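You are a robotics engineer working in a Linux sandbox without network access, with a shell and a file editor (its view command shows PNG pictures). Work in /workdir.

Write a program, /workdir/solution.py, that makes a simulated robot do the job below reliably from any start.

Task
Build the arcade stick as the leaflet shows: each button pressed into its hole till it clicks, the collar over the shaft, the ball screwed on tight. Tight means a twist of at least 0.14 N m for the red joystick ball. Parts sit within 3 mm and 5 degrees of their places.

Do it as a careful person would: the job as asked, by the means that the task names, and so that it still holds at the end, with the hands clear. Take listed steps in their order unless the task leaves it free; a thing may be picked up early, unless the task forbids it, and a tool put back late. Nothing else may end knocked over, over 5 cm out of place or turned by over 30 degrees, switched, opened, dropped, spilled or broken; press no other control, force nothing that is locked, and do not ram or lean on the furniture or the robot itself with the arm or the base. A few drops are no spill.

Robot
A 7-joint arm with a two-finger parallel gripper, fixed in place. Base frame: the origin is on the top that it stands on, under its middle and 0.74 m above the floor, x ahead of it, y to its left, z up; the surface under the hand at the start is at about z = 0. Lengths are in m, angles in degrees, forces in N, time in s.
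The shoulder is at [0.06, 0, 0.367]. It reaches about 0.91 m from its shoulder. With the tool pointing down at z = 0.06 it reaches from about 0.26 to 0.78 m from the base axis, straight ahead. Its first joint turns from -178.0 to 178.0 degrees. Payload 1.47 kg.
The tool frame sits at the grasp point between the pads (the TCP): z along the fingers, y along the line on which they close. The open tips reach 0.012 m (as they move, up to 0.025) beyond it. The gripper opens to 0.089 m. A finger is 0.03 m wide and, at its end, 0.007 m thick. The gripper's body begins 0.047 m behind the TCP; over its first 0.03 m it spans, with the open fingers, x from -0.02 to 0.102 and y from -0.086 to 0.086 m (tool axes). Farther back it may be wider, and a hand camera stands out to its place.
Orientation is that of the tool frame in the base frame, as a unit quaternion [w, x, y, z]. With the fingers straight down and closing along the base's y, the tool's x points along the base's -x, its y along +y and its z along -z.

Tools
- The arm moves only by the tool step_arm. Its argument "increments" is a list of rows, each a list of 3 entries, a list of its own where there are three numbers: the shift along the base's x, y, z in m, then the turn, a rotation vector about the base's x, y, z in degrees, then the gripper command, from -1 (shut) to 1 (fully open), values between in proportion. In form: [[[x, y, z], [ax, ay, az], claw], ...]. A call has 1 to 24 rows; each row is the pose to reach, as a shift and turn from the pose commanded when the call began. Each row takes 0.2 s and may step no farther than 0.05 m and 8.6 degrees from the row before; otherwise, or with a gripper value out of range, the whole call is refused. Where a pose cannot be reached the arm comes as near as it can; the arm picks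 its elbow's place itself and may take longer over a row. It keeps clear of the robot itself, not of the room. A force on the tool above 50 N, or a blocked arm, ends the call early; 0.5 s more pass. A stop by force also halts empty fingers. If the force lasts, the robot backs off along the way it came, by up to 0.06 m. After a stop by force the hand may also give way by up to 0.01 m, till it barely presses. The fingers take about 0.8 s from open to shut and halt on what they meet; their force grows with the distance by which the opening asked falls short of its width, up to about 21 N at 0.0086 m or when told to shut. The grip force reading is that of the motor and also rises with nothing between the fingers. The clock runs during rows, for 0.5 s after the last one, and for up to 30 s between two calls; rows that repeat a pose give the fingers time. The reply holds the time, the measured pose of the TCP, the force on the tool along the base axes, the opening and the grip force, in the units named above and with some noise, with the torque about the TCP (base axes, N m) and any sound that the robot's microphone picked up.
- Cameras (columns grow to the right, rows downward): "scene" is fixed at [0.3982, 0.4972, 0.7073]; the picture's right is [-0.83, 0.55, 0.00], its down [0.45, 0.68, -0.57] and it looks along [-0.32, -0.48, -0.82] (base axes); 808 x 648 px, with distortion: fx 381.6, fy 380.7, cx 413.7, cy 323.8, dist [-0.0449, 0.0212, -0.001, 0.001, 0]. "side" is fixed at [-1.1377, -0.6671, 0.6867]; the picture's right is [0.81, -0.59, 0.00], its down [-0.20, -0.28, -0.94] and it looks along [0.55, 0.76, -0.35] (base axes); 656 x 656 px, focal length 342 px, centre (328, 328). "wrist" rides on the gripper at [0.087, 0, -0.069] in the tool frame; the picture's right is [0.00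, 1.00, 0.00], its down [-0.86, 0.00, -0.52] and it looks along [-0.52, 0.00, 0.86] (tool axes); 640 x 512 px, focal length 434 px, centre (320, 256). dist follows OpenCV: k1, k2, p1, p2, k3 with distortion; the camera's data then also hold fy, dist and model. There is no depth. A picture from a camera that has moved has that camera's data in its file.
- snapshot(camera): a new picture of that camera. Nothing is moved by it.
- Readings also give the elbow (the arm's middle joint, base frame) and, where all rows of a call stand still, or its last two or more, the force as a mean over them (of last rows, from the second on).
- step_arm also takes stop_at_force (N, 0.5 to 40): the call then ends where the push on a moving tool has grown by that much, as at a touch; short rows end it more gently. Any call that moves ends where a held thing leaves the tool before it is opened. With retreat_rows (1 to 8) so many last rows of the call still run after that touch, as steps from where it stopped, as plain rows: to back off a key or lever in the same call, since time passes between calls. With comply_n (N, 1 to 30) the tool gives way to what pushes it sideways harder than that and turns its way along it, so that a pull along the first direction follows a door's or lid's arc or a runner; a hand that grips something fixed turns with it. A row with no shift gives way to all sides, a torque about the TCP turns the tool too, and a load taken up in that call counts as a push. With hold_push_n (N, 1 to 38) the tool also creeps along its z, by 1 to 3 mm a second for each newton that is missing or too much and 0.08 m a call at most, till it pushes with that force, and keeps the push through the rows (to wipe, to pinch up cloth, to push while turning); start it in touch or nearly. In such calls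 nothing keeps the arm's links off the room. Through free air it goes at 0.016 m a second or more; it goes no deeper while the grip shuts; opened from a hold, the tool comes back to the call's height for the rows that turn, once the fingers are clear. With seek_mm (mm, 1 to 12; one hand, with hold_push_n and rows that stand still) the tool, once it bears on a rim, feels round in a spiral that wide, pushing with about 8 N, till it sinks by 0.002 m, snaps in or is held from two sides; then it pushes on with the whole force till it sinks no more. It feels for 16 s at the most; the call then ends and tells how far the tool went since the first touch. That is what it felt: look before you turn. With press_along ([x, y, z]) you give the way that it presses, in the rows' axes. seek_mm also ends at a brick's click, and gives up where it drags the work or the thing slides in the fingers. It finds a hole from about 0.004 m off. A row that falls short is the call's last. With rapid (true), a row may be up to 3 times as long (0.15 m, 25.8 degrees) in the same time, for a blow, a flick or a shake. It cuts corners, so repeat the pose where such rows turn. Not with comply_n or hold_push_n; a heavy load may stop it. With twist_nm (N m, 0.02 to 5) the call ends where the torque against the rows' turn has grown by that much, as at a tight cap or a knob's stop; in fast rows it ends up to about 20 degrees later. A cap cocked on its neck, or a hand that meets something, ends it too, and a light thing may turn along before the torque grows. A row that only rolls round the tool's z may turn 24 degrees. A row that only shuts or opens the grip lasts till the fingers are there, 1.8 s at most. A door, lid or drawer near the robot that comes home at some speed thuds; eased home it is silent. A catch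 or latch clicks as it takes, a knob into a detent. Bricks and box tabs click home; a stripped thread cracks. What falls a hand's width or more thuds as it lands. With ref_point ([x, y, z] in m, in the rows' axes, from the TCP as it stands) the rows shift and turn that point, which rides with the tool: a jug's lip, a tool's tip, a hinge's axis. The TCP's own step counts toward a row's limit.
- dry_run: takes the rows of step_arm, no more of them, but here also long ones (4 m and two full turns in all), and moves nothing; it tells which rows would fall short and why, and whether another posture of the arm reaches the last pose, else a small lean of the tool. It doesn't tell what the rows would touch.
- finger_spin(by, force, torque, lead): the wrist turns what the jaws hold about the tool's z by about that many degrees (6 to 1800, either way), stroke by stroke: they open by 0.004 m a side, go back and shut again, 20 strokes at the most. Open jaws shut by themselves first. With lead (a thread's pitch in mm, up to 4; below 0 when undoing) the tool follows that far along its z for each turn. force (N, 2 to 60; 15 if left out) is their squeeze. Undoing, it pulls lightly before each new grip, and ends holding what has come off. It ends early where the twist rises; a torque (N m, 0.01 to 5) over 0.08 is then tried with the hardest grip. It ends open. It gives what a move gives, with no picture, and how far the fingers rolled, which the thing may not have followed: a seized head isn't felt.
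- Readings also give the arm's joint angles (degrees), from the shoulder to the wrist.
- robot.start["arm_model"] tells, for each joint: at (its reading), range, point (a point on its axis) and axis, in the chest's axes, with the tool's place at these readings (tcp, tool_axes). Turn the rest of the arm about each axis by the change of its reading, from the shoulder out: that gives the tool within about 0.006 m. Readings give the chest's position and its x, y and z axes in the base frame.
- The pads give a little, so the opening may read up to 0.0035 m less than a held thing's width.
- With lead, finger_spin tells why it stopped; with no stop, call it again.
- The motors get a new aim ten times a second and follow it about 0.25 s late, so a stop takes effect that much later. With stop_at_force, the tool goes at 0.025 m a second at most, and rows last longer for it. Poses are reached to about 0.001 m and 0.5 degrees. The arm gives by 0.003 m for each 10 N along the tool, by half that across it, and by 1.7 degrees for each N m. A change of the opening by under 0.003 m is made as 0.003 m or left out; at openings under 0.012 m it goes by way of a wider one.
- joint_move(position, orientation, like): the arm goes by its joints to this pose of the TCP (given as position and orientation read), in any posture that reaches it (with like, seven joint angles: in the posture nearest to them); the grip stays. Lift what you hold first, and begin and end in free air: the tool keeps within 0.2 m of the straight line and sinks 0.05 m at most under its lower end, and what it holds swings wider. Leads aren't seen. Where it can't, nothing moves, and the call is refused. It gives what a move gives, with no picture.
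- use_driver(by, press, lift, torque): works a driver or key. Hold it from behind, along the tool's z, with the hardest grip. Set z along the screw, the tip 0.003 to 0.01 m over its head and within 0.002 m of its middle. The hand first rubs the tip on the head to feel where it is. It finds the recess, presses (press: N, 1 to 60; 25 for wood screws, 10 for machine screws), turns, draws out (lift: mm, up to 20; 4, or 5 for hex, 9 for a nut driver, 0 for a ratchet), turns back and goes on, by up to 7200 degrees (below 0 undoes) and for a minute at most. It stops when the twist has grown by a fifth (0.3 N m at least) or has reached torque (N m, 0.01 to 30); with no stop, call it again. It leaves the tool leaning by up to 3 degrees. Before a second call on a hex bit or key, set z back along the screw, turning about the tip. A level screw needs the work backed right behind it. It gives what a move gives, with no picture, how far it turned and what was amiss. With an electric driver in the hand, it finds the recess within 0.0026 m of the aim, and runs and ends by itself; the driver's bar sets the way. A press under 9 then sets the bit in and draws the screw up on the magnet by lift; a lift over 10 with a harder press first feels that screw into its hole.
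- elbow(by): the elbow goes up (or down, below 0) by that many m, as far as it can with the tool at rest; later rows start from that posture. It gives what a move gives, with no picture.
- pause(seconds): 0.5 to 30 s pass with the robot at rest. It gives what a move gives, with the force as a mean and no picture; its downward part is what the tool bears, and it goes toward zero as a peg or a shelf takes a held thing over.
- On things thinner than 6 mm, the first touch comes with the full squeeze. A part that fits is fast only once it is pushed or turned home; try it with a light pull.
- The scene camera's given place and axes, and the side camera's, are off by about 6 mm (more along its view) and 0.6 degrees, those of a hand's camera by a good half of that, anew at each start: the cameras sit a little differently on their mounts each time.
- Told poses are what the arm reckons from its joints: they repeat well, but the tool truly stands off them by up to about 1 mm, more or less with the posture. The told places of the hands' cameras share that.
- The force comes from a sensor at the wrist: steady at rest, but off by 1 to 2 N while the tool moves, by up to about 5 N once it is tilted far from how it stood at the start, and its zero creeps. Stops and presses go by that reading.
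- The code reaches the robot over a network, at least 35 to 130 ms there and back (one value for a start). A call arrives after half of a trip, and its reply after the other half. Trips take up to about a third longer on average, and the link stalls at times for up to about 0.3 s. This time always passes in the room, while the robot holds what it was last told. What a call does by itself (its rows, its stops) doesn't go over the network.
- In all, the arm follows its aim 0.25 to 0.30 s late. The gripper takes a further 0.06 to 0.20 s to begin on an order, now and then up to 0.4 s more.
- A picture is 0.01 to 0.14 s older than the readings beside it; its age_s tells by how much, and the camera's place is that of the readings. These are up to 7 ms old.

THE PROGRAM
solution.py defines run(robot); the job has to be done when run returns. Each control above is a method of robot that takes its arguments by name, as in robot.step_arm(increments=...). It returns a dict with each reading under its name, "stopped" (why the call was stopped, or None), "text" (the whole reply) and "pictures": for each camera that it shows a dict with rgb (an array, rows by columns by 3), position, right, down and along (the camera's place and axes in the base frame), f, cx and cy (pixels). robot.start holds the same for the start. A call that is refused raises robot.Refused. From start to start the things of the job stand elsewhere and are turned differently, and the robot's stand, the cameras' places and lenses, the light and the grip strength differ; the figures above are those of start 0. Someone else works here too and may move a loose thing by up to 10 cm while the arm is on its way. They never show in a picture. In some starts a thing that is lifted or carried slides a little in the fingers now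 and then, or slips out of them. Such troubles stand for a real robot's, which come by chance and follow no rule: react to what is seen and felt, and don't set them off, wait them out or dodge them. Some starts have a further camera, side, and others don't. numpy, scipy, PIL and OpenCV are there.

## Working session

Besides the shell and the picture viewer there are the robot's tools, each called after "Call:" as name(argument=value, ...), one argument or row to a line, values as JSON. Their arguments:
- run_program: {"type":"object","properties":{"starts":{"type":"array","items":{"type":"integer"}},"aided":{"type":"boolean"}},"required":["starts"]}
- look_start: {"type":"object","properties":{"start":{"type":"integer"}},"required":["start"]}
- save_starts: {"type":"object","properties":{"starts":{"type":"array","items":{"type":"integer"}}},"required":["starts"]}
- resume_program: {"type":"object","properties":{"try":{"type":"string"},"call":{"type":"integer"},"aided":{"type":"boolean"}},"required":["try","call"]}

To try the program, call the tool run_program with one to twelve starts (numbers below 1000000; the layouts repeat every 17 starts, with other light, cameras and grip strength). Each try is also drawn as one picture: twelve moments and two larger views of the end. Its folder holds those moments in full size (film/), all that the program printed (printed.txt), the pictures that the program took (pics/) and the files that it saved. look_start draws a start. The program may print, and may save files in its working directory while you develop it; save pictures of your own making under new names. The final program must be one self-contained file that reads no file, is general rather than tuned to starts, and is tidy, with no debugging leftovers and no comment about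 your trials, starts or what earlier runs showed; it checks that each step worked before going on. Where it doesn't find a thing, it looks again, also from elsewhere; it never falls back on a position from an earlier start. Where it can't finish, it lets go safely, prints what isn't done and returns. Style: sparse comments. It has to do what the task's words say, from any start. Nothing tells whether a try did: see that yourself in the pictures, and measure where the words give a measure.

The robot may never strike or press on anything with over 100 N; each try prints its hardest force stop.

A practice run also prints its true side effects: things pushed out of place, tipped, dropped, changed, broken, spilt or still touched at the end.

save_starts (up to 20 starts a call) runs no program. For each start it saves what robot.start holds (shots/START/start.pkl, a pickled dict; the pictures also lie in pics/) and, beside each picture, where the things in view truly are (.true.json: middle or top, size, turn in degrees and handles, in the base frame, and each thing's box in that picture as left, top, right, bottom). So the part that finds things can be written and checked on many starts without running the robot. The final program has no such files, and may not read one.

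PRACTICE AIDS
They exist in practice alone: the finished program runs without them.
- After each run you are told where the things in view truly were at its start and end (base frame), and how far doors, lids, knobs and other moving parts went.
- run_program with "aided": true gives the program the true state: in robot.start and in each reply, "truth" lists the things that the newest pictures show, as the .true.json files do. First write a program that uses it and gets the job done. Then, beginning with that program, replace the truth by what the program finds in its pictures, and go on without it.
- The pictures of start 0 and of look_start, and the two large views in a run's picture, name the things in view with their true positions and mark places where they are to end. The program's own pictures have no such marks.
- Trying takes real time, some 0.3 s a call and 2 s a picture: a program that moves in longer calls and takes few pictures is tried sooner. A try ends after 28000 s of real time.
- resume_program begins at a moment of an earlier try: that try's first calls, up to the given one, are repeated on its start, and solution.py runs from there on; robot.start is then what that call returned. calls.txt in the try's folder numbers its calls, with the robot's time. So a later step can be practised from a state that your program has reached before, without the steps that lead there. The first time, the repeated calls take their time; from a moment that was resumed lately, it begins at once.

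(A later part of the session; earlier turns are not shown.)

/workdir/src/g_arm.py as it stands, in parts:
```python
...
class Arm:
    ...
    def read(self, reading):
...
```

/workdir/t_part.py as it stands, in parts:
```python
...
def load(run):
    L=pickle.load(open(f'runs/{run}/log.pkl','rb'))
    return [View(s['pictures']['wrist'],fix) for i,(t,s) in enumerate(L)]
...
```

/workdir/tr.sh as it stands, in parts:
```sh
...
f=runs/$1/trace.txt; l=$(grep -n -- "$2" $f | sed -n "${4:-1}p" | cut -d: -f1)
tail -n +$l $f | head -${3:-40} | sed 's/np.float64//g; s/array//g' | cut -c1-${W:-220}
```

Call:
run_program(
  starts=[24,25,26,30,32,33,35,36],
  aided=true,
)

```text
start 24: the program ran to its end; ended at 958 s after 515 calls; force stops 0; side effects: none; picture: runs/021_start24/film.png
truly, at the start (base frame, m): arcade stick case middle [0.302, 0.04, 0.041], turned -95.0 degrees; white dust collar middle [0.327, 0.301, 0.013], turned -87.0 degrees; red joystick ball middle [0.324, 0.373, 0.022], turned -87.0 degrees; large red snap-in button middle [0.214, 0.368, 0.02], turned -87.0 degrees; large blue snap-in button middle [0.272, 0.298, 0.02], turned -87.0 degrees; large green snap-in button middle [0.223, -0.183, 0.02], turned -94.0 degrees; large red snap-in button middle [0.217, 0.296, 0.02], turned -87.0 degrees; large blue snap-in button middle [0.269, 0.37, 0.02], turned -87.0 degrees; large green snap-in button middle [0.218, -0.255, 0.02], turned -94.0 degrees; small yellow snap-in button middle [0.278, -0.187, 0.02], turned -94.0 degrees; small white snap-in button middle [0.287, -0.236, 0.02], turned 71.0 degrees; arcade stick leaflet middle [0.517, 0.128, 0.133], turned -91.0 degrees; stick parts tray middle [0.271, 0.334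, 0.007], turned -87.0 degrees
truly, at the end (base frame, m): arcade stick case middle [0.302, 0.041, 0.041], turned -95.0 degrees; white dust collar middle [0.297, 0.126, 0.057], turned -123.0 degrees; red joystick ball middle [0.298, 0.126, 0.092], turned 80.0 degrees; large red snap-in button middle [0.301, -0.015, 0.042], turned -160.0 degrees; large blue snap-in button middle [0.251, -0.055, 0.042], turned -165.0 degrees; large green snap-in button middle [0.257, -0.011, 0.042], turned -43.0 degrees; large red snap-in button middle [0.251, 0.033, 0.042], turned -156.0 degrees; large blue snap-in button middle [0.295, 0.029, 0.042], turned -153.0 degrees; large green snap-in button middle [0.295, -0.059, 0.042], turned -67.0 degrees; small yellow snap-in button middle [0.353, -0.02, 0.042], turned -49.0 degrees; small white snap-in button middle [0.349, -0.064, 0.042], turned -64.0 degrees; arcade stick leaflet middle [0.517, 0.128, 0.133], turned -91.0 degrees; button tray middle [0.275, -0.223, 0.006], turned -94.0 degrees; stick parts tray middle [0.271, 0.334, 0.007], turned -87.0 degrees
white button: the white part isn't where it was
white button: PRACTICE DROP
green button: PRACTICE DROP
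collar: PRACTICE DROP
ball: PRACTICE DROP
ball: the place is out of reach
done
real 1423 s, cpu 156 s

start 25: the program ran to its end; ended at 778 s after 430 calls; force stops 0; side effects: none; picture: runs/021_start25/film.png
truly, at the start (base frame, m): arcade stick case middle [0.279, 0.23, 0.041], turned -109.0 degrees; white dust collar middle [0.328, 0.468, 0.013], turned -87.0 degrees; red joystick ball middle [0.325, 0.54, 0.022], turned -87.0 degrees; large red snap-in button middle [0.215, 0.534, 0.02], turned -87.0 degrees; large blue snap-in button middle [0.274, 0.465, 0.02], turned -87.0 degrees; large green snap-in button middle [0.221, -0.001, 0.02], turned -93.0 degrees; large red snap-in button middle [0.219, 0.462, 0.02], turned -87.0 degrees; large blue snap-in button middle [0.27, 0.537, 0.02], turned -87.0 degrees; large green snap-in button middle [0.217, -0.073, 0.02], turned -93.0 degrees; small yellow snap-in button middle [0.328, -0.037, 0.02], turned 137.0 degrees; small white snap-in button middle [0.319, -0.099, 0.02], turned 96.0 degrees; arcade stick leaflet middle [0.536, 0.208, 0.133], turned -88.0 degrees; stick parts tray middle [0.272, 0.501, 0.007], turned -87.0 degrees
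truly, at the end (base frame, m): arcade stick case middle [0.279, 0.229, 0.041], turned -109.0 degrees; white dust collar middle [0.295, 0.313, 0.057], turned -84.0 degrees; red joystick ball middle [0.295, 0.313, 0.092], turned 120.0 degrees; large red snap-in button middle [0.228, 0.234, 0.042], turned -94.0 degrees; large blue snap-in button middle [0.207, 0.148, 0.042], turned -104.0 degrees; large green snap-in button middle [0.248, 0.134, 0.042], turned -16.0 degrees; large red snap-in button middle [0.264, 0.175, 0.042], turned -109.0 degrees; large blue snap-in button middle [0.269, 0.22, 0.042], turned -120.0 degrees; large green snap-in button middle [0.223, 0.189, 0.042], turned 4.0 degrees; small yellow snap-in button middle [0.314, 0.158, 0.042], turned 173.0 degrees; small white snap-in button middle [0.299, 0.116, 0.042], turned 147.0 degrees; arcade stick leaflet middle [0.536, 0.208, 0.133], turned -88.0 degrees; button tray middle [0.274, -0.041, 0.006], turned -93.0 degrees; stick parts tray middle [0.272, 0.501, 0.007], turned -87.0 degrees
collar: PRACTICE DROP
ball: PRACTICE DROP
ball: the thread didn't take
done
real 1198 s, cpu 97 s

start 26: the program ran to its end; ended at 1087 s after 579 calls; force stops 0; side effects: none; picture: runs/021_start26/film.png
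truly, at the start (base frame, m): arcade stick case middle [0.356, 0.23, 0.041], turned -91.0 degrees; white dust collar middle [0.378, 0.455, 0.013], turned -86.0 degrees; red joystick ball middle [0.374, 0.527, 0.022], turned -86.0 degrees; large red snap-in button middle [0.264, 0.52, 0.02], turned -86.0 degrees; large blue snap-in button middle [0.323, 0.452, 0.02], turned -86.0 degrees; large green snap-in button middle [0.28, 0.012, 0.02], turned -100.0 degrees; large red snap-in button middle [0.268, 0.448, 0.02], turned -86.0 degrees; large blue snap-in button middle [0.319, 0.523, 0.02], turned -86.0 degrees; large green snap-in button middle [0.268, -0.059, 0.02], turned -100.0 degrees; small yellow snap-in button middle [0.377, -0.065, 0.02], turned -31.0 degrees; small white snap-in button middle [0.322, -0.069, 0.02], turned -100.0 degrees; button tray middle [0.328, -0.033, 0.006], turned -100.0 degrees; arcade stick leaflet middle [0.582, 0.209, 0.133], turned -88.0 degrees; mug middle [0.59, -0.33, 0.048], turned -50.0 degrees
truly, at the end (base frame, m): arcade stick case middle [0.356, 0.23, 0.041], turned -91.0 degrees; white dust collar middle [0.346, 0.315, 0.057], turned -97.0 degrees; red joystick ball middle [0.346, 0.316, 0.092], turned -70.0 degrees; large red snap-in button middle [0.358, 0.174, 0.042], turned -125.0 degrees; large blue snap-in button middle [0.311, 0.131, 0.042], turned -128.0 degrees; large green snap-in button middle [0.355, 0.13, 0.042], turned -82.0 degrees; large red snap-in button middle [0.305, 0.219, 0.042], turned -113.0 degrees; large blue snap-in button middle [0.349, 0.218, 0.042], turned -120.0 degrees; large green snap-in button middle [0.314, 0.175, 0.042], turned -55.0 degrees; small yellow snap-in button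 middle [0.41, 0.173, 0.042], turned 11.0 degrees; small white snap-in button middle [0.409, 0.129, 0.042], turned -63.0 degrees; arcade stick leaflet middle [0.582, 0.209, 0.133], turned -88.0 degrees; stick parts tray middle [0.321, 0.487, 0.007], turned -86.0 degrees; button tray middle [0.328, -0.033, 0.006], turned -100.0 degrees
blue button: PRACTICE DROP
collar: PRACTICE DROP
ball: PRACTICE DROP
ball: the thread didn't take
ball: the thread didn't take
done
real 1650 s, cpu 161 s

start 30: the program ran to its end; ended at 1425 s after 864 calls; force stops 0; side effects: none; picture: runs/021_start30/film.png
truly, at the start (base frame, m): arcade stick case middle [0.316, -0.137, 0.041], turned -134.0 degrees; white dust collar middle [0.477, 0.017, 0.013], turned -135.0 degrees; red joystick ball middle [0.528, 0.068, 0.022], turned -135.0 degrees; large red snap-in button middle [0.45, 0.146, 0.02], turned -135.0 degrees; large blue snap-in button middle [0.438, 0.056, 0.02], turned -135.0 degrees; large green snap-in button middle [0.086, -0.337, 0.02], turned -113.0 degrees; large red snap-in button middle [0.399, 0.095, 0.02], turned -135.0 degrees; large blue snap-in button middle [0.489, 0.107, 0.02], turned -135.0 degrees; large green snap-in button middle [0.125, -0.271, 0.02], turned -34.0 degrees; small yellow snap-in button middle [0.091, -0.236, 0.02], turned -125.0 degrees; small white snap-in button middle [0.049, -0.295, 0.02], turned -125.0 degrees; stick parts tray middle [0.463, 0.081, 0.007], turned -135.0 degrees; yellow t-shirt middle [0.613, 0.26, 0.032], its own corners (two of the hem, then the upper outer ends) [[0.665, 0.319, 0.001], [0.62, 0.262, 0.001], [0.508, 0.295, 0.001], [0.706, 0.244, 0.001]], the middle of its top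 edge [0.538, 0.216, 0.005], 20% lying open; arcade stick leaflet middle [0.489, -0.266, 0.133], turned -137.0 degrees
truly, at the end (base frame, m): arcade stick case middle [0.281, -0.09, 0.041], turned -59.0 degrees; white dust collar middle [0.227, -0.023, 0.057], turned 62.0 degrees; red joystick ball middle [0.227, -0.024, 0.098], turned -69.0 degrees; large red snap-in button middle [0.314, -0.136, 0.042], turned -120.0 degrees; large blue snap-in button middle [0.298, -0.197, 0.042], turned -118.0 degrees; large green snap-in button middle [0.335, -0.174, 0.042], turned -68.0 degrees; large red snap-in button middle [0.245, -0.126, 0.042], turned -96.0 degrees; large blue snap-in button middle [0.282, -0.103, 0.042], turned -109.0 degrees; large green snap-in button middle [0.276, -0.159, 0.042], turned 64.0 degrees; small yellow snap-in button middle [0.358, -0.109, 0.042], turned 21.0 degrees; small white snap-in button middle [0.381, -0.146, 0.042], turned -6.0 degrees; arcade stick leaflet middle [0.502, -0.281, 0.133], turned -135.0 degrees; stick parts tray middle [0.463, 0.081, 0.007], turned -135.0 degrees; button tray middle [0.07, -0.265, 0.006], turned -125.0 degrees
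green button: PRACTICE DROP
collar: PRACTICE DROP
ball: PRACTICE DROP
ball: the thread didn't take
ball: the thread didn't take
ball: the thread didn't take
ball: the hand didn't get there (None)
ball: the place is out of reach
ball: the place is out of reach
ball: the hand didn't get there (stopped in row 7: the held thing left the tool; the commanded pose is now the measured one)
not done: ball
real 2246 s, cpu 304 s

start 32: the program ran to its end; ended at 1133 s after 603 calls; force stops 0; side effects: none; picture: runs/021_start32/film.png
truly, at the start (base frame, m): arcade stick case middle [0.253, -0.141, 0.041], turned -155.0 degrees; white dust collar middle [0.477, -0.054, 0.013], turned -135.0 degrees; red joystick ball middle [0.528, -0.003, 0.022], turned -135.0 degrees; large red snap-in button middle [0.45, 0.075, 0.02], turned -135.0 degrees; large blue snap-in button middle [0.438, -0.015, 0.02], turned -135.0 degrees; large green snap-in button middle [0.075, -0.3, 0.02], turned -135.0 degrees; large red snap-in button middle [0.399, 0.024, 0.02], turned -135.0 degrees; large blue snap-in button middle [0.489, 0.036, 0.02], turned -135.0 degrees; large green snap-in button middle [0.024, -0.351, 0.02], turned -135.0 degrees; small yellow snap-in button middle [0.114, -0.339, 0.02], turned -135.0 degrees; small white snap-in button middle [0.091, -0.392, 0.02], turned -2.0 degrees; stick parts tray middle [0.463, 0.011, 0.007], turned -135.0 degrees; yellow t-shirt middle [0.613, 0.189, 0.032], its own corners (two of the hem, then the upper outer ends) [[0.665, 0.248, 0.001], [0.62, 0.191, 0.001], [0.508, 0.224, 0.001], [0.706, 0.174, 0.001]], the middle of its top edge [0.538, 0.146, 0.005], 20% lying open
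truly, at the end (base frame, m): arcade stick case middle [0.253, -0.141, 0.041], turned -155.0 degrees; white dust collar middle [0.325, -0.094, 0.057], turned -156.0 degrees; red joystick ball middle [0.325, -0.094, 0.092], turned -123.0 degrees; large red snap-in button middle [0.221, -0.101, 0.042], turned -179.0 degrees; large blue snap-in button middle [0.144, -0.145, 0.042], turned -10.0 degrees; large green snap-in button middle [0.163, -0.185, 0.042], turned -96.0 degrees; large red snap-in button middle [0.204, -0.168, 0.042], turned 126.0 degrees; large blue snap-in button middle [0.239, -0.14, 0.042], turned 167.0 degrees; large green snap-in button middle [0.185, -0.128, 0.042], turned -107.0 degrees; small yellow snap-in button middle [0.225, -0.215, 0.042], turned -106.0 degrees; small white snap-in button middle [0.185, -0.234, 0.042], turned 25.0 degrees; arcade stick leaflet middle [0.394, -0.373, 0.133], turned -140.0 degrees; stick parts tray middle [0.465, 0.01, 0.007], turned -136.0 degrees; button tray middle [0.088, -0.364, 0.006], turned -135.0 degrees
red button: PRACTICE DROP
green button: PRACTICE DROP
collar: PRACTICE DROP
ball: PRACTICE DROP
ball: the thread didn't take
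done
real 1684 s, cpu 219 s

start 33: the program ran to its end; ended at 1035 s after 597 calls; force stops 0; side effects: none; picture: runs/021_start33/film.png
truly, at the start (base frame, m): arcade stick case middle [0.442, 0.017, 0.041], turned -149.0 degrees; white dust collar middle [0.653, 0.123, 0.013], turned -135.0 degrees; red joystick ball middle [0.704, 0.174, 0.022], turned -135.0 degrees; large red snap-in button middle [0.627, 0.252, 0.02], turned -135.0 degrees; large blue snap-in button middle [0.615, 0.162, 0.02], turned -135.0 degrees; large green snap-in button middle [0.252, -0.123, 0.02], turned -135.0 degrees; large red snap-in button middle [0.576, 0.201, 0.02], turned -135.0 degrees; large blue snap-in button middle [0.665, 0.213, 0.02], turned -135.0 degrees; large green snap-in button middle [0.201, -0.174, 0.02], turned -135.0 degrees; small yellow snap-in button middle [0.287, -0.245, 0.02], turned 115.0 degrees; small white snap-in button middle [0.32, -0.189, 0.02], turned 118.0 degrees; arcade stick leaflet middle [0.637, -0.195, 0.133], turned -136.0 degrees; button tray middle [0.265, -0.187, 0.006], turned -135.0 degrees
truly, at the end (base frame, m): arcade stick case middle [0.442, 0.017, 0.041], turned -149.0 degrees; white dust collar middle [0.508, 0.071, 0.057], turned -62.0 degrees; red joystick ball middle [0.509, 0.071, 0.092], turned 138.0 degrees; large red snap-in button middle [0.406, 0.053, 0.042], turned -160.0 degrees; large blue snap-in button middle [0.335, 0.001, 0.042], turned -161.0 degrees; large green snap-in button middle [0.374, 0.022, 0.042], turned -96.0 degrees; large red snap-in button middle [0.397, -0.016, 0.042], turned -161.0 degrees; large blue snap-in button middle [0.429, 0.016, 0.042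], turned -146.0 degrees; large green snap-in button middle [0.358, -0.037, 0.042], turned -60.0 degrees; small yellow snap-in button middle [0.424, -0.06, 0.042], turned -164.0 degrees; small white snap-in button middle [0.386, -0.083, 0.042], turned 135.0 degrees; arcade stick leaflet middle [0.646, -0.208, 0.133], turned -135.0 degrees; stick parts tray middle [0.64, 0.187, 0.007], turned -135.0 degrees; button tray middle [0.265, -0.187, 0.006], turned -135.0 degrees
yellow button: PRACTICE DROP
red button: PRACTICE DROP
blue button: PRACTICE DROP
collar: PRACTICE DROP
ball: PRACTICE DROP
ball: the thread didn't take
ball: the thread didn't take
done
real 1596 s, cpu 182 s

start 35: the program ran to its end; ended at 844 s after 474 calls; force stops 3, the hardest at 86 N; side effects: none; picture: runs/021_start35/film.png
truly, at the start (base frame, m): arcade stick case middle [0.299, -0.219, 0.041], turned -130.0 degrees; white dust collar middle [0.465, -0.064, 0.013], turned -133.0 degrees; red joystick ball middle [0.514, -0.012, 0.022], turned -133.0 degrees; large red snap-in button middle [0.435, 0.064, 0.02], turned -133.0 degrees; large blue snap-in button middle [0.425, -0.026, 0.02], turned -133.0 degrees; large green snap-in button middle [0.089, -0.315, 0.02], turned -137.0 degrees; large red snap-in button middle [0.385, 0.012, 0.02], turned -133.0 degrees; large blue snap-in button middle [0.474, 0.026, 0.02], turned -133.0 degrees; large green snap-in button middle [0.036, -0.364, 0.02], turned -137.0 degrees; small yellow snap-in button middle [0.134, -0.399, 0.02], turned -57.0 degrees; small white snap-in button middle [0.074, -0.405, 0.02], turned -137.0 degrees; stick parts tray middle [0.45, 0.0, 0.007], turned -133.0 degrees; yellow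 t-shirt middle [0.613, 0.189, 0.032], its own corners (two of the hem, then the upper outer ends) [[0.665, 0.248, 0.001], [0.62, 0.191, 0.001], [0.508, 0.224, 0.001], [0.706, 0.174, 0.001]], the middle of its top edge [0.538, 0.146, 0.005], 20% lying open; yellow filament spool middle [0.835, 0.015, 0.09], turned -150.0 degrees
truly, at the end (base frame, m): arcade stick case middle [0.299, -0.219, 0.041], turned -130.0 degrees; white dust collar middle [0.406, -0.099, 0.012], turned 71.0 degrees; red joystick ball middle [0.514, -0.012, 0.022], turned -134.0 degrees; large red snap-in button middle [0.266, -0.264, 0.042], turned 160.0 degrees; large blue snap-in button middle [0.202, -0.268, 0.042], turned 172.0 degrees; large green snap-in button middle [0.232, -0.236, 0.042], turned -110.0 degrees; large red snap-in button middle [0.253, -0.196, 0.042], turned 171.0 degrees; large blue snap-in button middle [0.287, -0.224, 0.042], turned 172.0 degrees; large green snap-in button middle [0.236, -0.296, 0.042], turned -103.0 degrees; small yellow snap-in button middle [0.305, -0.298, 0.042], turned -29.0 degrees; small white snap-in button middle [0.277, -0.331, 0.042], turned -103.0 degrees; arcade stick leaflet middle [0.5, -0.336, 0.133], turned -135.0 degrees; button tray middle [0.1, -0.38, 0.006], turned -137.0 degrees; stick parts tray middle [0.45, 0.0, 0.007], turned -134.0 degrees
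collar: PRACTICE DROP
collar: the fallen collar part didn't come up
collar: the hand didn't get there (stopped in row 13: the force on the tool passed its limit at 86 N (the readings are from after the stop); the commanded pose is now the measured one)
collar: the hand didn't get there (None)
collar: the hand didn't get there (None)
collar: the hand didn't get there (None)
collar: the hand didn't get there (stopped in row 2: the force on the tool passed its limit at 58 N (the readings are from after the stop); the commanded pose is now the measured one)
collar: the hand didn't get there (stopped in row 6: the force on the tool passed its limit at 50 N (the readings are from after the stop); the commanded pose is now the measured one)
not done: collar, ball
real 1285 s, cpu 233 s

start 36: the program ran to its end; ended at 1288 s after 679 calls; force stops 1, the hardest at 50 N; side effects: none; picture: runs/021_start36/film.png
truly, at the start (base frame, m): arcade stick case middle [0.265, 0.003, 0.041], turned -103.0 degrees; white dust collar middle [0.374, 0.252, 0.013], turned -91.0 degrees; red joystick ball middle [0.375, 0.324, 0.022], turned -91.0 degrees; large red snap-in button middle [0.265, 0.326, 0.02], turned -91.0 degrees; large blue snap-in button middle [0.319, 0.253, 0.02], turned -91.0 degrees; large green snap-in button middle [0.265, -0.209, 0.02], turned -90.0 degrees; large red snap-in button middle [0.264, 0.254, 0.02], turned -91.0 degrees; large blue snap-in button middle [0.32, 0.325, 0.02], turned -91.0 degrees; large green snap-in button middle [0.265, -0.281, 0.02], turned -90.0 degrees; small yellow snap-in button middle [0.372, -0.275, 0.02], turned 2.0 degrees; small white snap-in button middle [0.32, -0.281, 0.02], turned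 -90.0 degrees; arcade stick leaflet middle [0.543, -0.022, 0.133], turned -87.0 degrees; button tray middle [0.32, -0.245, 0.006], turned -90.0 degrees
truly, at the end (base frame, m): arcade stick case middle [0.265, 0.004, 0.041], turned -103.0 degrees; white dust collar middle [0.273, 0.089, 0.057], turned -83.0 degrees; red joystick ball middle [0.273, 0.089, 0.092], turned -93.0 degrees; large red snap-in button middle [0.256, -0.052, 0.042], turned 88.0 degrees; large blue snap-in button middle [0.201, -0.084, 0.042], turned -42.0 degrees; large green snap-in button middle [0.213, -0.042, 0.042], turned -12.0 degrees; large red snap-in button middle [0.214, 0.004, 0.042], turned -131.0 degrees; large blue snap-in button middle [0.256, -0.007, 0.042], turned -141.0 degrees; large green snap-in button middle [0.244, -0.094, 0.042], turned -1.0 degrees; small yellow snap-in button middle [0.307, -0.064, 0.042], turned 89.0 degrees; small white snap-in button middle [0.297, -0.106, 0.042], turned -69.0 degrees; arcade stick leaflet middle [0.543, -0.022, 0.133], turned -87.0 degrees; button tray middle [0.32, -0.245, 0.006], turned -90.0 degrees; stick parts tray middle [0.319, 0.289, 0.007], turned -91.0 degrees
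yellow button: PRACTICE DROP
red button: PRACTICE DROP
blue button: PRACTICE DROP
collar: PRACTICE DROP
collar: the fallen collar part didn't come up
collar: the place is out of reach
ball: PRACTICE DROP
done
real 1862 s, cpu 284 s
```

```bash
cd /workdir; F='s/np.float64//g; s/array//g; s/the commanded pose is now.*//; s/stopped in //'; l=$(grep -n "thread didn't take" runs/021_start30/trace.txt | sed -n 3p | cut -d: -f1); tail -n +$((l)) runs/021_start30/trace.txt | sed "$F" | grep -v -E "scan|search_case|fit_part|snap|>> approach|see_held" | cut -c1-215 | awk '/hand didn.t get there/{c++} {print} c>=3{exit}' | tail -42
```

```text
832 dry would fall short: row 20 (row 20: the arm would meet the robot's body; short by 0.007 m and 2.0 degrees; another posture of the arm reaches the last pose)
833 dry would fall short: row 20 (row 20: the arm would meet the robot's body; short by 0.007 m and 2.0 degrees; another posture of the arm reaches the last pose)
834 dry would fall short: row 20 (row 20: the arm would meet the robot's body; short by 0.007 m and 1.0 degrees; another posture of the arm reaches the last pose)
835 dry would fall short: row 20 (row 20: the arm would meet the robot's body; short by 0.007 m and 2.0 degrees; another posture of the arm reaches the last pose)
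836 dry would fall short: row 20 (row 20: the arm would meet the robot's body; short by 0.008 m and 3.0 degrees; another posture of the arm reaches the last pose)
837 dry would fall short: row 20 (row 20: the arm would meet the robot's body; short by 0.006 m and 2.0 degrees; another posture of the arm reaches the last pose)
838 dry would fall short: row 20 (row 20: the arm would meet the robot's body; short by 0.005 m and 2.0 degrees; another posture of the arm reaches the last pose)
839 dry would fall short: row 20 (row 20: the arm would meet the robot's body; short by 0.004 m and 2.0 degrees; another posture of the arm reaches the last pose)
840 dry would fall short: row 20, 22, 23, 24 (row 20: the arm would meet the robot's body; short by 0.003 m and 2.0 degrees; another posture of the arm reaches the last pose)
!! approach the place is out of reach
!! regain_case the place is out of reach
!! recover the place is out of reach
>> recover ball False
841 step_ 3  t=1400.5 [ 320.  -218.1  330. ] F [ -0.5   0.  -15.3] Tz -0.02 w=33.7 J [109, 28, -153, 140, 13, 66, 17]  
>> regain_case
843 step_ 7  t=1402.7 [ 316.4 -137.7  190.3] F [ -0.9   1.1 -13. ] Tz -0.05 w=34.0 J [119, 25, -144, 162, 23, 40, 12]  
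      stance [ 315.6 -137.4  190. ] [-30.   0.   0.] r=0.290 best cost 0.01 room 0.135
      fit_case (1, ([ 316.4, -137.7]), (228.52), None, 0.11)
      fit_case (1, ([ 262.8, -184.4]), (249.07), None, 0.2)
847 step_ 6  t=1405.7 [ 312.1 -148.4  309.4] F [ -0.5  -0.1 -15.4] Tz -0.01 w=34.0 J [117, 39, -152, 150, 18, 67, 13]  
      stance [ 313. -147.  310.] [-30.   0.   0.] r=0.293 best cost 0.21 room 0.160
      fit_case (1, ([ 317.2, -139.9]), (222.73), None, 0.09)
      fit_case (1, ([ 289.2, -144.7]), (267.63), None, 0.13)
850 step_ 8  t=1409.0 [400.4  -1.2 309.6] F [ -0.5  -0.3 -15.3] Tz 0.0 w=34.0 J [133, 33, -139, 142, 23, 65, 8]  
      stance [400.   0. 310.] [-30.   0.   0.] r=0.340 best cost 0.21 room 0.207
      fit_case (1, ([ 310.8, -138.9]), (224.38), None, 0.12)
      fit_case (1, ([359.2, -12.3]), (288.92), None, 0.1)
853 step_ 10  t=1413.5 [320.2 217.5 310.1] F [ -0.1  -0.1 -14.9] Tz 0.0 w=34.0 J [156, 44, -126, 141, 35, 72, -1]  
      stance [320. 219. 310.] [-30.   0.   0.] r=0.340 best cost 0.21 room 0.184
      fit_case (1, ([ 315.6, -137.4]), (226.3), None, 0.0)
      fit_case (1, ([299.7, 181.3]), (330.44), None, 0.1)
856 step_ 17  t=1418.5 [ 317.8 -219.8  308.3] F [ -3.5   2.8 -11.4] Tz 0.13 w=34.0 J [109, 27, -152, 143, 14, 62, -13]  
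      stance [ 320. -219.  310.] [0. 0. 0.] r=0.340 best cost 0.21 room 0.144
      fit_case (1, ([ 310.4, -136.9]), (228.52), None, 0.12)
      fit_case (1, ([-87., 139.]), (132.0), None, 0.0)
858 dry would fall short: row 20 (row 20: the arm would meet the robot's body; short by 0.005 m and 1.0 degrees; another posture of the arm reaches the last pose)
859 dry would fall short: row 20 (row 20: the arm would meet the robot's body; short by 0.004 m and 1.0 degrees; another posture of the arm reaches the last pose)
860 dry would fall short: row 20 (row 20: the arm would meet the robot's body; short by 0.006 m and 1.0 degrees; another posture of the arm reaches the last pose)
861 dry would fall short: row 20 (row 20: the arm would meet the robot's body; short by 0.005 m and 1.0 degrees; another posture of the arm reaches the last pose)
863 step_ 22  t=1422.7 [310.4 -68.8 311.8] F [-0.6 -0.1  0. ] Tz 0.01 w=0.0 J [104, 65, -134, 152, 40, 86, -54] row 7: the held thing left the tool; 
!! approach the hand didn't get there (row 7: the held thing left the tool; 
!! regain_case the hand didn't get there (row 7: the held thing left the tool; 
```

```bash
cd /workdir && F='s/np.float64//g; s/array//g; s/the commanded pose is now.*//; s/stopped in //'; l=$(grep -n "examined" runs/021_start35/trace.txt | sed -n 1p | cut -d: -f1); tail -n +$((l)) runs/021_start35/trace.txt | sed "$F" | grep -v -E "scan|search_case|fit_part|snap|>> approach|see_held|fit_case" | cut -c1-235 | awk '/passed its limit/{c++} {print} c>=2{exit}' | tail -50; echo; l=$(grep -n "passed its limit" runs/021_start36/trace.txt | sed -n 1p | cut -d: -f1); sed -n "$((l-9)),$((l+1))p" runs/021_start36/trace.txt | sed "$F" | cut -c1-235
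```

```text
      stance [319.  -90.5 135. ] [-30.   0.   0.] r=0.274 best cost 0.13 room 0.100
408 step_ 22  t=694.7 [319.7 -91.7 135.3] F [-0.4  0.3  0.1] Tz 0.0 w=88.9 J [-49, 14, 35, 138, 162, -30, 27]  
409 step_ 4  t=696.1 [319.4 -91.5 134.9] F [-0.4  0.3  0.1] Tz 0.02 w=88.9 J [-44, 14, 29, 138, 165, -30, 45]  
      stance [319.  -90.5 135. ] [-210.    0.    0.] r=0.274 best cost 0.00 room 0.100
412 step_ 9  t=699.1 [317.7 -90.5 134.8] F [-0.4 -0.2 -0.3] Tz 0.01 w=88.9 J [-57, 16, 45, 139, 157, -31, -4]  
      stance [319.  -90.5 135. ] [-150.    0.    0.] r=0.274 best cost 0.00 room 0.093
      examined white [319.  -90.5  19. ] guess tilt 0 share 0.09 -> None []
>> examine
415 step_ 12  t=715.6 [588.8 147.5 135. ] F [-0.4  0.1  0. ] Tz 0.01 w=88.9 J [-5, 70, 55, 58, 126, -73, -49]  
      stance [589.7 148.2 135. ] [-105.    0.    0.] r=0.550 best cost 0.52 room 0.179
417 step_ 9  t=718.3 [329.2   1.1 229.9] F [-0.4  0.   0.3] Tz 0.01 w=88.9 J [-87, 19, 100, 137, 154, -49, -59]  
418 joint 0  t=722.9 [330.    3.1 230.2] F [-0.5  0.2  0. ] Tz 0.0 w=88.9 J [0, -33, 0, 163, 0, 49, 89]  
420 step_ 22  t=728.2 [599.6 137.1 153.3] F [-0.9  0.1  0.3] Tz 0.01 w=88.9 J [7, 29, 7, 107, -5, 43, -52]  
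421 step_ 6  t=730.0 [663.8 168.8 134.8] F [-0.7 -0.3 -0.1] Tz 0.02 w=88.9 J [5, 44, 13, 86, -12, 50, -82]  
      stance [663.6 168.9 135. ] [90.  0.  0.] r=0.627 best cost 0.52 room 0.197
424 step_ 10  t=733.1 [662.6 168.9 134.9] F [-0.5 -0.2  0.5] Tz 0.01 w=88.9 J [15, 43, 0, 87, 0, 49, -29]  
      stance [663.6 168.9 135. ] [30.  0.  0.] r=0.627 best cost 0.48 room 0.211
      examined white [663.6 168.9  19. ] guess tilt 0 share 0.18 -> None []
>> inspect
427 step_ 22  t=752.9 [  40.3 -260.6  190.4] F [-0.8  0.1  0. ] Tz 0.01 w=88.9 J [-51, -40, -50, 166, -40, 49, 0]  
428 step_ 1  t=753.7 [  40.2 -260.6  190.4] F [-0.2 -0.1 -0.2] Tz 0.01 w=88.9 J [-51, -40, -50, 166, -40, 49, -1]  
      stance [  40.9 -260.9  190. ] [30.  0.  0.] r=0.262 best cost 0.06 room 0.093
>> examine
431 step_ 18  t=759.0 [489.1  70.8 134.6] F [-0.4 -0.2 -0.3] Tz 0.01 w=88.9 J [33, 15, -23, 136, 11, 30, -38]  
      stance [489.3  72.1 135. ] [30.  0.  0.] r=0.435 best cost 0.03 room 0.178
434 step_ 9  t=761.9 [488.2  72.1 135.4] F [-0.8 -0.2  0. ] Tz 0.02 w=88.9 J [22, 13, -12, 136, 5, 29, -94]  
      stance [489.3  72.1 135. ] [90.  0.  0.] r=0.435 best cost 0.26 room 0.189
437 step_ 22  t=767.3 [489.2  72.2 135.3] F [-0.7  0.   0.1] Tz 0.01 w=88.9 J [50, 17, -39, 135, 21, 32, 53]  
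438 step_ 6  t=769.2 [489.   71.7 135.1] F [-0.6 -0.2 -0.3] Tz 0.01 w=88.9 J [57, 20, -46, 135, 26, 33, 85]  
      stance [489.3  72.1 135. ] [-105.    0.    0.] r=0.435 best cost 0.03 room 0.182
      examined white [489.3  72.1  19. ] guess tilt 0 share 0.11 -> None []
>> examine
440 step_ 7  t=780.8 [327.8 -26.1 229.4] F [-0.8 -0.4 -0.5] Tz 0.01 w=88.9 J [37, -45, -45, 162, -36, 58, 118]  
441 joint 0  t=786.1 [328.4 -25.2 230.3] F [-0.5 -0.1  0.3] Tz 0.01 w=88.9 J [-100, 9, 101, 136, 167, -46, -74]  
443 step_ 4  t=787.7 [347.1  -6.3 134.6] F [-0.7 -0.1 -0.2] Tz 0.01 w=88.9 J [-49, 23, 59, 138, 143, -35, -50]  
      stance [347.5  -6.2 135. ] [-90.   0.   0.] r=0.288 best cost 0.03 room 0.121
446 step_ 10  t=790.7 [348.   -7.2 134.9] F [-0.6 -0.2 -0.1] Tz 0.01 w=88.9 J [-61, 33, 74, 141, 127, -42, -94]  
      stance [347.5  -6.2 135. ] [-30.   0.   0.] r=0.288 best cost 0.13 room 0.141
449 step_ 22  t=796.2 [347.   -7.3 134.7] F [-0.5 -0.2 -0.1] Tz 0.0 w=88.9 J [-29, 16, 33, 136, 162, -31, 28]  
450 step_ 4  t=797.6 [347.   -7.2 134.6] F [-0.8 -0.3 -0.2] Tz 0.0 w=88.9 J [-24, 15, 28, 135, 165, -31, 46]  
      stance [347.5  -6.2 135. ] [-210.    0.    0.] r=0.288 best cost 0.00 room 0.113
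      examined white [347.5  -6.2  19. ] guess tilt 0 share 0.07 -> None []
>> inspect
453 step_ 16  t=811.8 [ 214.9 -153.7  189.7] F [-0.8 -0.4 -0.4] Tz 0.01 w=88.9 J [-137, 28, 109, 151, 141, -45, -71]  
      stance [ 216.2 -153.6  190. ] [-60.   0.   0.] r=0.219 best cost 0.20 room 0.064
>> examine
455 step_ 6  t=814.8 [329.6   1.8 230.4] F [-0.4  0.1 -0.1] Tz 0.01 w=88.9 J [-88, 18, 100, 137, 154, -49, -60]  
456 joint 0  t=820.4 [329.9   2.2 230.1] F [-0.7 -0.2 -0.5] Tz 0.01 w=88.9 J [0, -33, 0, 164, 0, 49, 89]  
458 step_ 13  t=823.8 [693.  229.4 135.4] F [-1.1 -0.8 -0.4] Tz 0.01 w=88.9 J [15, 51, 7, 73, -6, 52, 93] row 13: the force on the tool passed its limit at 86 N (the readings are from a 
!! approach the hand didn't get there (row 13: the force on the tool passed its limit at 86 N (the readings are from after the stop); 

>> scan
      examined collar [310.   -5.   64.3] guess tilt 127 share 1.00 -> ('collar', ([305.5,  -6.5,  64.2]), 'tilt 126', 0.97) [('white dust c', [0.306, -0.009, 0.061], 126), ('white dust c', [0.306, -0.009, 0.061], 126)]
>> take_fallen
>> approach 0.14
471 step_ 3  t=775.9 [305.6  -2.3 139.4] F [ 0.2 -0.1 -0.4] Tz 0.0 w=58.1 J [-46, 11, 52, 144, 161, -29, 41]  
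      stance [305.   -3.5  83.4] [-200.    0.    0.] r=0.245 best cost 7.21 room 0.065
472 step_ 2  t=776.9 [304.6  -4.2 113.7] F [ 0.2  0.1 -0.5] Tz 0.0 w=58.1 J [-39, 15, 46, 146, 153, -25, 50]  
473 step_ 17 {'stop_at_force': 4} t=780.9 [305.2  -3.7  83.6] F [-0.2  0.1 -0.2] Tz 0.0 w=58.1 J [-28, 20, 37, 146, 145, -20, 61]  
474 step_ 1  t=782.3 [306.6  -3.5  86.1] F [0.4 0.4 9.6] Tz -0.01 w=19.9 J [-30, 19, 38, 146, 145, -21, 60]  
475 step_ 5  t=783.3 [306.3  -3.   89.1] F [-0.9  0.   6.3] Tz 0.0 w=18.0 J [-31, 19, 39, 146, 146, -21, 59] row 2: the force on the tool passed its limit at 50 N (the readings are from af 
!! take_fallen the fallen collar part didn't come up
```

```bash
cd /workdir && F='s/np.float64//g; s/array//g; s/the commanded pose is now.*//; s/stopped in //'; l=$(grep -n "thread didn't take" runs/021_start30/trace.txt | sed -n 3p | cut -d: -f1); tail -n +$((l)) runs/021_start30/trace.txt | sed "$F" | grep -v -E "scan|search_case|fit_part|snap|>> approach|see_held| dry " | cut -c1-200 | awk '/hand didn.t get there/{c++} {print} c>=1{exit}' | tail -22; grep -E "examined|laid|!! (pick|start|hover|take)" runs/021_start30/trace.txt | sed "$F" | cut -c1-190 | tail -22; echo;  grep -E "examined|laid|!! (pick|start|hover|take)" runs/021_start35/trace.txt | sed "$F" | cut -c1-190 | head -12
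```

```text
773 step_ 10  t=1334.5 [ 350.5 -159.8  120.1] F [-0.8  0.   0.6] Tz 0.02 w=50.5 J [81, -4, -113, 157, -11, 21, 38]  
      stance [ 351.1 -159.2   81.6] [-30.   0.   0.] r=0.332 best cost 0.00 room 0.050
775 step_ 2  t=1335.8 [ 351.6 -160.7  111.4] F [-0.4 -0.2  0.2] Tz 0.01 w=50.5 J [85, -8, -118, 156, -20, 20, 44]  
776 step_ 4 {'stop_at_force': 6} t=1337.8 [ 350.5 -159.1   82.6] F [-0.5 -0.1  0.5] Tz 0.01 w=50.5 J [99, -16, -136, 154, -40, 17, 59]  
778 step_ 2  t=1339.0 [ 350.8 -160.6   81.6] F [-0.5 -0.1  0.4] Tz 0.0 w=50.5 J [99, -16, -136, 154, -39, 17, 58]  
779 step_ 1  t=1340.8 [ 350.8 -160.6   81.6] F [-0.6 -0.3  0.7] Tz 0.0 w=34.3 J [99, -16, -136, 154, -39, 17, 58]  
780 step_ 4  t=1342.2 [ 351.1 -160.8   96.3] F [-0.5 -0.2 -0.1] Tz 0.0 w=34.3 J [92, -13, -128, 155, -31, 19, 53]  
>> start_thread
>> hover (-0.085, -0.012) 0.083 1.5707963267948966
782 step_ 10  t=1345.1 [365.4 -67.2 127.5] F [-0.5 -0.3  0.2] Tz 0.01 w=34.3 J [96, 10, -103, 160, 24, 24, 12]  
      stance [365.7 -67.7 116. ] [-30.   -0.2   0.1] r=0.313 best cost 0.00 room 0.117
      held [ 0.1  0.7 32.3] [-0.2  0.1]
      fit_case (1, ([ 315.4, -137.4]), (226.26), None, 0.72)
      fit_case (1, ([ 315.4, -137.4]), (226.26), None, 0.72)
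784 step_ 4  t=1347.4 [366.5 -68.4 119.7] F [-0.4  0.1  0.2] Tz 0.0 w=34.3 J [88, 6, -97, 160, 17, 21, 16]  
      held [ 0.2  0.7 32.2] [-0.2  0.1]
      fit_case (1, ([ 315.6, -137.4]), (226.3), None, 0.73)
      fit_case (1, ([ 315.6, -137.4]), (226.3), None, 0.73)
786 step_ 2  t=1349.2 [366.5 -68.4 118.6] F [-0.4 -0.1  0.3] Tz 0.0 w=34.3 J [86, 5, -95, 160, 16, 21, 17]  
787 step_ 10 {'stop_at_force': 3} t=1351.3 [365.8 -67.9 113.7] F [ 1.3 -0.2 -3.9] Tz 0.02 w=34.3 J [73, 3, -83, 160, 12, 19, 20] row 7: the force on the tool changed by as much as was asked; the comma
788 step_ 14 {'hold_push_n': 3} t=1354.7 [365.5 -68.7 108.5] F [-7.7  2.8  6.6] Tz 0.04 w=34.0 J [75, 17, -78, 158, 46, 25, 86]  
!! start_thread the hand didn't get there (None)
!! start_thread the thread didn't take
      examined ball [ 356.  -165.6   64.9] guess tilt 0 share 1.00 -> ('ball', ([ 355.8, -165.3,   65.3]), 'tilt 117', 0.87) [('red joystick', [0.356, -0.165, 0.066], 55), ('red joystick', [
      laid tilt 41
      examined ball [ 350.2 -165.3   67. ] guess tilt 41 share 1.00 -> ('ball', ([ 347.9, -166.2,   65. ]), 'tilt 105', 0.88) [('red joystick', [0.348, -0.166, 0.065], 104), ('red joystick',
      laid tilt 28
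      examined ball [ 353.  -165.7   66.7] guess tilt 28 share 1.00 -> ('ball', ([ 349.7, -165.3,   65.9]), 'tilt 32', 0.89) [('red joystick', [0.35, -0.166, 0.066], 33), ('red joystick', [0
      laid tilt 18
      examined ball [ 356.2 -166.9   66.3] guess tilt 18 share 1.00 -> ('ball', ([ 354.5, -163.7,   65.7]), 'tilt 9', 0.92) [('red joystick', [0.355, -0.164, 0.066], 33), ('red joystick', [0
      laid tilt 120
!! start_thread the thread didn't take
      examined ball [ 355.7 -164.7   65. ] guess tilt 0 share 1.00 -> ('ball', ([ 355.8, -164.8,   65.5]), 'tilt 117', 0.86) [('red joystick', [0.356, -0.165, 0.066], 55), ('red joystick', [
      laid tilt 41
      examined ball [ 350.2 -164.2   65.6] guess tilt 41 share 1.00 -> ('ball', ([ 352.8, -158.3,   64.7]), 'tilt 125', 0.87) [('red joystick', [0.353, -0.159, 0.065], 124), ('red joystick',
      laid tilt 47
      examined ball [ 351.6 -165.5   66.7] guess tilt 47 share 1.00 -> ('ball', ([ 341.5, -186.3,   65.3]), 'tilt 125', 0.99) [('red joystick', [0.342, -0.187, 0.065], 124), ('red joystick',
      laid tilt 48
      examined ball [ 352.2 -165.4   66.7] guess tilt 48 share 1.00 -> ('ball', ([ 349. , -178.6,   65.9]), 'tilt 88', 0.93) [('red joystick', [0.349, -0.179, 0.066], 90), ('red joystick', [
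      laid tilt 22
      examined ball [ 353.9 -167.8   66.5] guess tilt 22 share 1.00 -> ('ball', ([ 347.8, -173.5,   65.8]), 'tilt 49', 0.89) [('red joystick', [0.348, -0.174, 0.066], 55), ('red joystick', [
      laid tilt 6
      examined ball [ 352.7 -164.3   66.5] guess tilt 6 share 1.00 -> ('ball', ([ 351.1, -159.2,   65.1]), 'tilt 12', 0.94) [('red joystick', [0.351, -0.16, 0.066], 0), ('red joystick', [0.3
!! start_thread the hand didn't get there (None)

!! hover PRACTICE DROP
      examined white [413.2 -96.9  19. ] guess tilt 0 share 0.08 -> ('collar', ([404.4, -99.6,  14.2]), 'tilt 126', 0.97) [('white dust c', [0.406, -0.099, 0.012], 127), ('white dust c', [0.
!! take_fallen the fallen collar part didn't come up
!! pick the fallen collar part didn't come up
      examined white [616.9 119.7  19. ] guess tilt 0 share 0.10 -> None []
      examined white [758.3  19.5  19. ] guess tilt 0 share 0.36 -> None []
      examined white [718.  142.5  19. ] guess tilt 0 share 0.45 -> None []
      examined white [775.2  64.8  19. ] guess tilt 0 share 0.43 -> None []
      examined white [528.3  28.8  19. ] guess tilt 0 share 0.14 -> None []
      examined white [411.2 -94.3  19. ] guess tilt 0 share 0.22 -> None [('white dust c', [0.406, -0.099, 0.012], 127), ('white dust c', [0.406, -0.099, 0.012], 127)]
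      examined white [926.    3.8  19. ] guess tilt 0 share 0.47 -> None []
      examined white [474.7 182.5  19. ] guess tilt 0 share 0.11 -> None []
```

```bash
cd /workdir && cat > t_moved.py <<'EOF'
exec(open('/workdir/lib.py').read())
for d in sorted(glob.glob('runs/017*')+glob.glob('runs/021*')):
    M=pickle.load(open(d+'/meta.pkl','rb')); last=None
    for i,m in enumerate(M):
        for t in m['truth'] or []:
            if 'leaflet' in t['name']:
                c=np.array(t['centre'])
                if last is not None and np.linalg.norm(c-last[0])>0.0015: print(d,'calls',last[1],m['n'],np.round((c-last[0])*1000))
                last=(c,m['n'])
EOF
python3 t_moved.py
```

```text
runs/017_start17 calls 353 369 [ 2. -4.  0.]
runs/017_start17 calls 470 485 [ 7. -8.  0.]
runs/017_start25 calls 786 803 [ 5. -1.  0.]
runs/017_start25 calls 819 833 [10.  5.  0.]
runs/017_start26 calls 418 434 [22.  3.  0.]
runs/021_start30 calls 805 818 [ 4. -4.  0.]
runs/021_start30 calls 825 831 [  8. -10.   0.]
runs/021_start33 calls 488 506 [  9. -13.   0.]
```

```bash
cd /workdir && F='s/np.float64//g; s/array//g; s/the commanded pose is now.*//; s/stopped in //'; show(){ echo "== $1"; awk -v a=$2 -v b=$3 '$1==a{p=1} p{print} $1==b{exit}' runs/$1/trace.txt | sed "$F" | grep -E "step_|joint|stance" | cut -c1-150; }; show 021_start33 488 506; show 017_start26 418 434; show 017_start17 353 369
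```

```text
== 021_start33
489 step_ 22  t=726.1 [347.3 -13.  221.7] F [-0.4  0.2  0.1] Tz 0.0 w=54.5 J [16, -28, -19, 161, -13, 46, -58]  
490 step_ 4  t=727.5 [328.8 -12.1 230.6] F [0.  0.5 0. ] Tz 0.0 w=54.5 J [19, -36, -24, 163, -18, 51, -76]  
491 joint 0  t=731.6 [330.3 -11.5 229.8] F [-0.7  0.3  0. ] Tz 0.0 w=54.5 J [91, 9, -99, 135, -167, -46, 75]  
493 step_ 17  t=735.7 [463.9 -16.8 140.1] F [-0.8  1.2  0.3] Tz -0.06 w=54.5 J [9, 18, -22, 128, -143, -21, -51]  
      stance [464.1 -17.   82.3] [190.1 -17.2   0. ] r=0.404 best cost 5.70 room 0.130
494 step_ 2  t=736.7 [463.1 -17.3 112.7] F [-0.6  1.6  0.4] Tz -0.07 w=54.5 J [1, 21, -14, 130, -138, -16, -58]  
495 step_ 17 {'stop_at_force': 4} t=740.7 [463.9 -16.9  81.9] F [-0.5  0.8  0.5] Tz -0.04 w=54.5 J [-10, 25, -3, 130, -135, -10, -64]  
496 step_ 1  t=741.9 [464.  -16.8  81.9] F [-0.1  1.3  0.3] Tz -0.06 w=34.0 J [-10, 25, -3, 130, -135, -10, -64]  
497 step_ 5  t=743.5 [464.6 -16.9 101.8] F [-0.6  0.9  0. ] Tz -0.04 w=34.0 J [-2, 22, -11, 130, -136, -14, -61]  
499 step_ 22  t=751.1 [468.3 -30.1 138.4] F [-0.8  0.2  0.1] Tz -0.07 w=34.0 J [-4, 62, -31, 84, -125, -87, 14]  
500 step_ 6  t=752.9 [469.3 -33.6 140.3] F [-0.4  1.2  0.5] Tz -0.06 w=34.0 J [-22, 61, -14, 92, -119, -84, 18]  ['the forearm leant on something, up 
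      stance [468.5 -33.2  77.5] [92.1 60.2  0. ] r=0.410 best cost 5.13 room 0.035
501 step_ 7 {'stop_at_force': 5} t=755.2 [477.3 -38.1 113.8] F [-0.6  1.3  0.6] Tz -0.09 w=34.0 J [-23, 65, -14, 87, -118, -83, 16] row 5: the arm was
502 step_ 1  t=756.3 [476.7 -37.5 114. ] F [-0.6  1.3  0.6] Tz -0.09 w=43.6 J [-23, 65, -14, 88, -118, -83, 16]  ['the forearm leant on something, up 
503 step_ 5  t=757.9 [476.  -37.6 152.8] F [-0.2  1.4  0.8] Tz -0.05 w=43.6 J [-22, 59, -15, 91, -119, -84, 18]  ['the forearm leant on something, up 
505 step_ 11  t=760.8 [473.8 -23.6 195.6] F [-0.5  0.2  0. ] Tz 0.0 w=88.8 J [24, 31, -39, 104, -155, -52, 53]  ['hardest press of base, trunk or arm 
      stance [473.3 -23.4 195.3] [105.   0.   0.] r=0.414 best cost 0.05 room 0.176
== 017_start26
420 step_ 2  t=750.2 [393.9 488.9 140. ] F [0.2 0.8 0.5] Tz -0.02 w=54.8 J [47, 36, 9, 97, -8, 45, 94]  
      stance [393.9 489.6  37.5] [-90.   0.   0.] r=0.593 best cost 6.41 room 0.046
421 step_ 3  t=751.5 [394.  489.7  71.4] F [0.3 1.  0.9] Tz -0.01 w=54.8 J [48, 45, 7, 96, -8, 39, 96]  
422 step_ 18 {'stop_at_force': 4} t=755.7 [394.3 489.7  38.3] F [0.  0.4 0.6] Tz -0.02 w=54.8 J [48, 49, 8, 95, -11, 35, 96]  
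423 step_ 1  t=756.9 [394.3 489.7  38.5] F [-0.4  0.2  1.1] Tz -0.02 w=34.4 J [48, 49, 8, 95, -11, 35, 96]  
424 step_ 5  t=758.5 [394.2 489.4  58.6] F [0.4 0.7 0.1] Tz -0.02 w=34.4 J [47, 46, 8, 96, -10, 37, 96]  
426 step_ 22  t=767.3 [402.4 319.1 136.4] F [-1.6 -1.5 -0.9] Tz -0.09 w=34.4 J [-16, 31, 50, 129, -168, 1, 129]  
427 step_ 11  t=770.1 [407.  220.9 139.4] F [-3.  -3.8 -2.6] Tz -0.57 w=34.4 J [-32, 70, 48, 96, -169, -53, 58]  
      stance [406.7 220.9  77.5] [82.  60.2  0. ] r=0.411 best cost 5.63 room 0.027
428 step_ 7 {'stop_at_force': 5} t=773.1 [407.8 222.4  88.8] F [-3.6 -3.9 -2.5] Tz -0.64 w=34.4 J [-25, 73, 37, 91, -160, -54, 46]  ['the forearm lean
429 step_ 24 {'stop_at_force': 3} t=775.0 [408.9 223.7  86.8] F [-3.3 -3.7 -2.5] Tz -0.6 w=34.4 J [-21, 71, 30, 91, -153, -56, 40] row 7: the arm was 
430 step_ 1  t=776.1 [409.3 224.7  87.7] F [-3.2 -3.9 -2.1] Tz -0.61 w=43.6 J [-21, 71, 30, 91, -152, -56, 39]  ['the forearm leant on something, up t
431 step_ 5  t=777.8 [409.4 225.3 127.5] F [-3.6 -4.1 -2.2] Tz -0.66 w=43.6 J [-22, 65, 31, 95, -150, -57, 41]  ['the forearm leant on something, up t
433 step_ 11  t=780.8 [402. 238. 168.] F [0.3 0.6 0.3] Tz -0.02 w=88.8 J [45, 30, -14, 104, -170, -46, 81]  ['hardest press of base, trunk or arm so f
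      stance [401.8 237.6 168. ] [90.  0.  0.] r=0.416 best cost 0.05 room 0.101
== 017_start17
355 step_ 18  t=544.0 [550.8 123.5 140.3] F [ 0.4  0.4 -0.4] Tz 0.03 w=57.6 J [40, 58, -50, 79, -132, -64, -1]  
      stance [549.4 123.6  37.7] [150.   0.   0.] r=0.505 best cost 13.15 room 0.055
356 step_ 3  t=545.2 [549.  123.9  72.4] F [ 0.6  0.7 -0.2] Tz 0.02 w=57.6 J [38, 64, -46, 79, -129, -58, -3]  
357 step_ 19 {'stop_at_force': 4} t=549.7 [549.5 123.9  37.7] F [ 0.2  0.4 -0.2] Tz 0.03 w=57.6 J [37, 68, -44, 77, -127, -55, -3]  
358 step_ 1  t=551.4 [549.5 123.9  37.7] F [ 0.2  0.4 -0.2] Tz 0.03 w=37.6 J [37, 68, -44, 77, -127, -55, -3]  
359 step_ 5  t=553.0 [549.7 123.7  57.8] F [ 0.   0.3 -0.4] Tz 0.03 w=37.6 J [38, 66, -46, 78, -128, -57, -3]  
361 step_ 22  t=560.9 [377.9 -51.5 139.7] F [ 0.3 -1.3 -0.8] Tz 0.07 w=37.6 J [-16, 53, -29, 114, -121, -82, 0]  ['the forearm leant on something, up 
362 step_ 3  t=562.2 [360.4 -69.4 139.9] F [ 0.1 -1.7 -1.2] Tz 0.08 w=37.6 J [-26, 54, -25, 117, -119, -82, -1]  
      stance [360.5 -69.5  77.5] [92.7 60.2  0. ] r=0.308 best cost 13.16 room 0.035
363 step_ 7 {'stop_at_force': 5} t=565.2 [360.  -69.8  85.8] F [ 0.1 -1.4 -1.3] Tz 0.08 w=37.6 J [-29, 63, -22, 112, -117, -80, -4]  
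364 step_ 24 {'stop_at_force': 3} t=568.5 [360.8 -69.9  75.3] F [ 0.2 -1.7 -0.6] Tz 0.08 w=37.6 J [-29, 65, -22, 111, -116, -80, -5] row 13: the force
365 step_ 1  t=569.5 [360.8 -69.9  75.2] F [ 0.  -1.5 -1. ] Tz 0.07 w=46.4 J [-29, 65, -22, 111, -116, -80, -5]  
366 step_ 5  t=571.2 [360.4 -69.5 115.9] F [ 0.  -1.7 -1.3] Tz 0.07 w=46.4 J [-28, 58, -23, 115, -118, -81, -3]  
368 step_ 10  t=574.1 [363.8 -52.5 154.6] F [ 0.1  0.3 -0.2] Tz 0.03 w=88.8 J [33, 21, -53, 132, -152, -38, 59]  
      stance [364.2 -52.1 155. ] [90.  0.  0.] r=0.309 best cost 0.05 room 0.118
```

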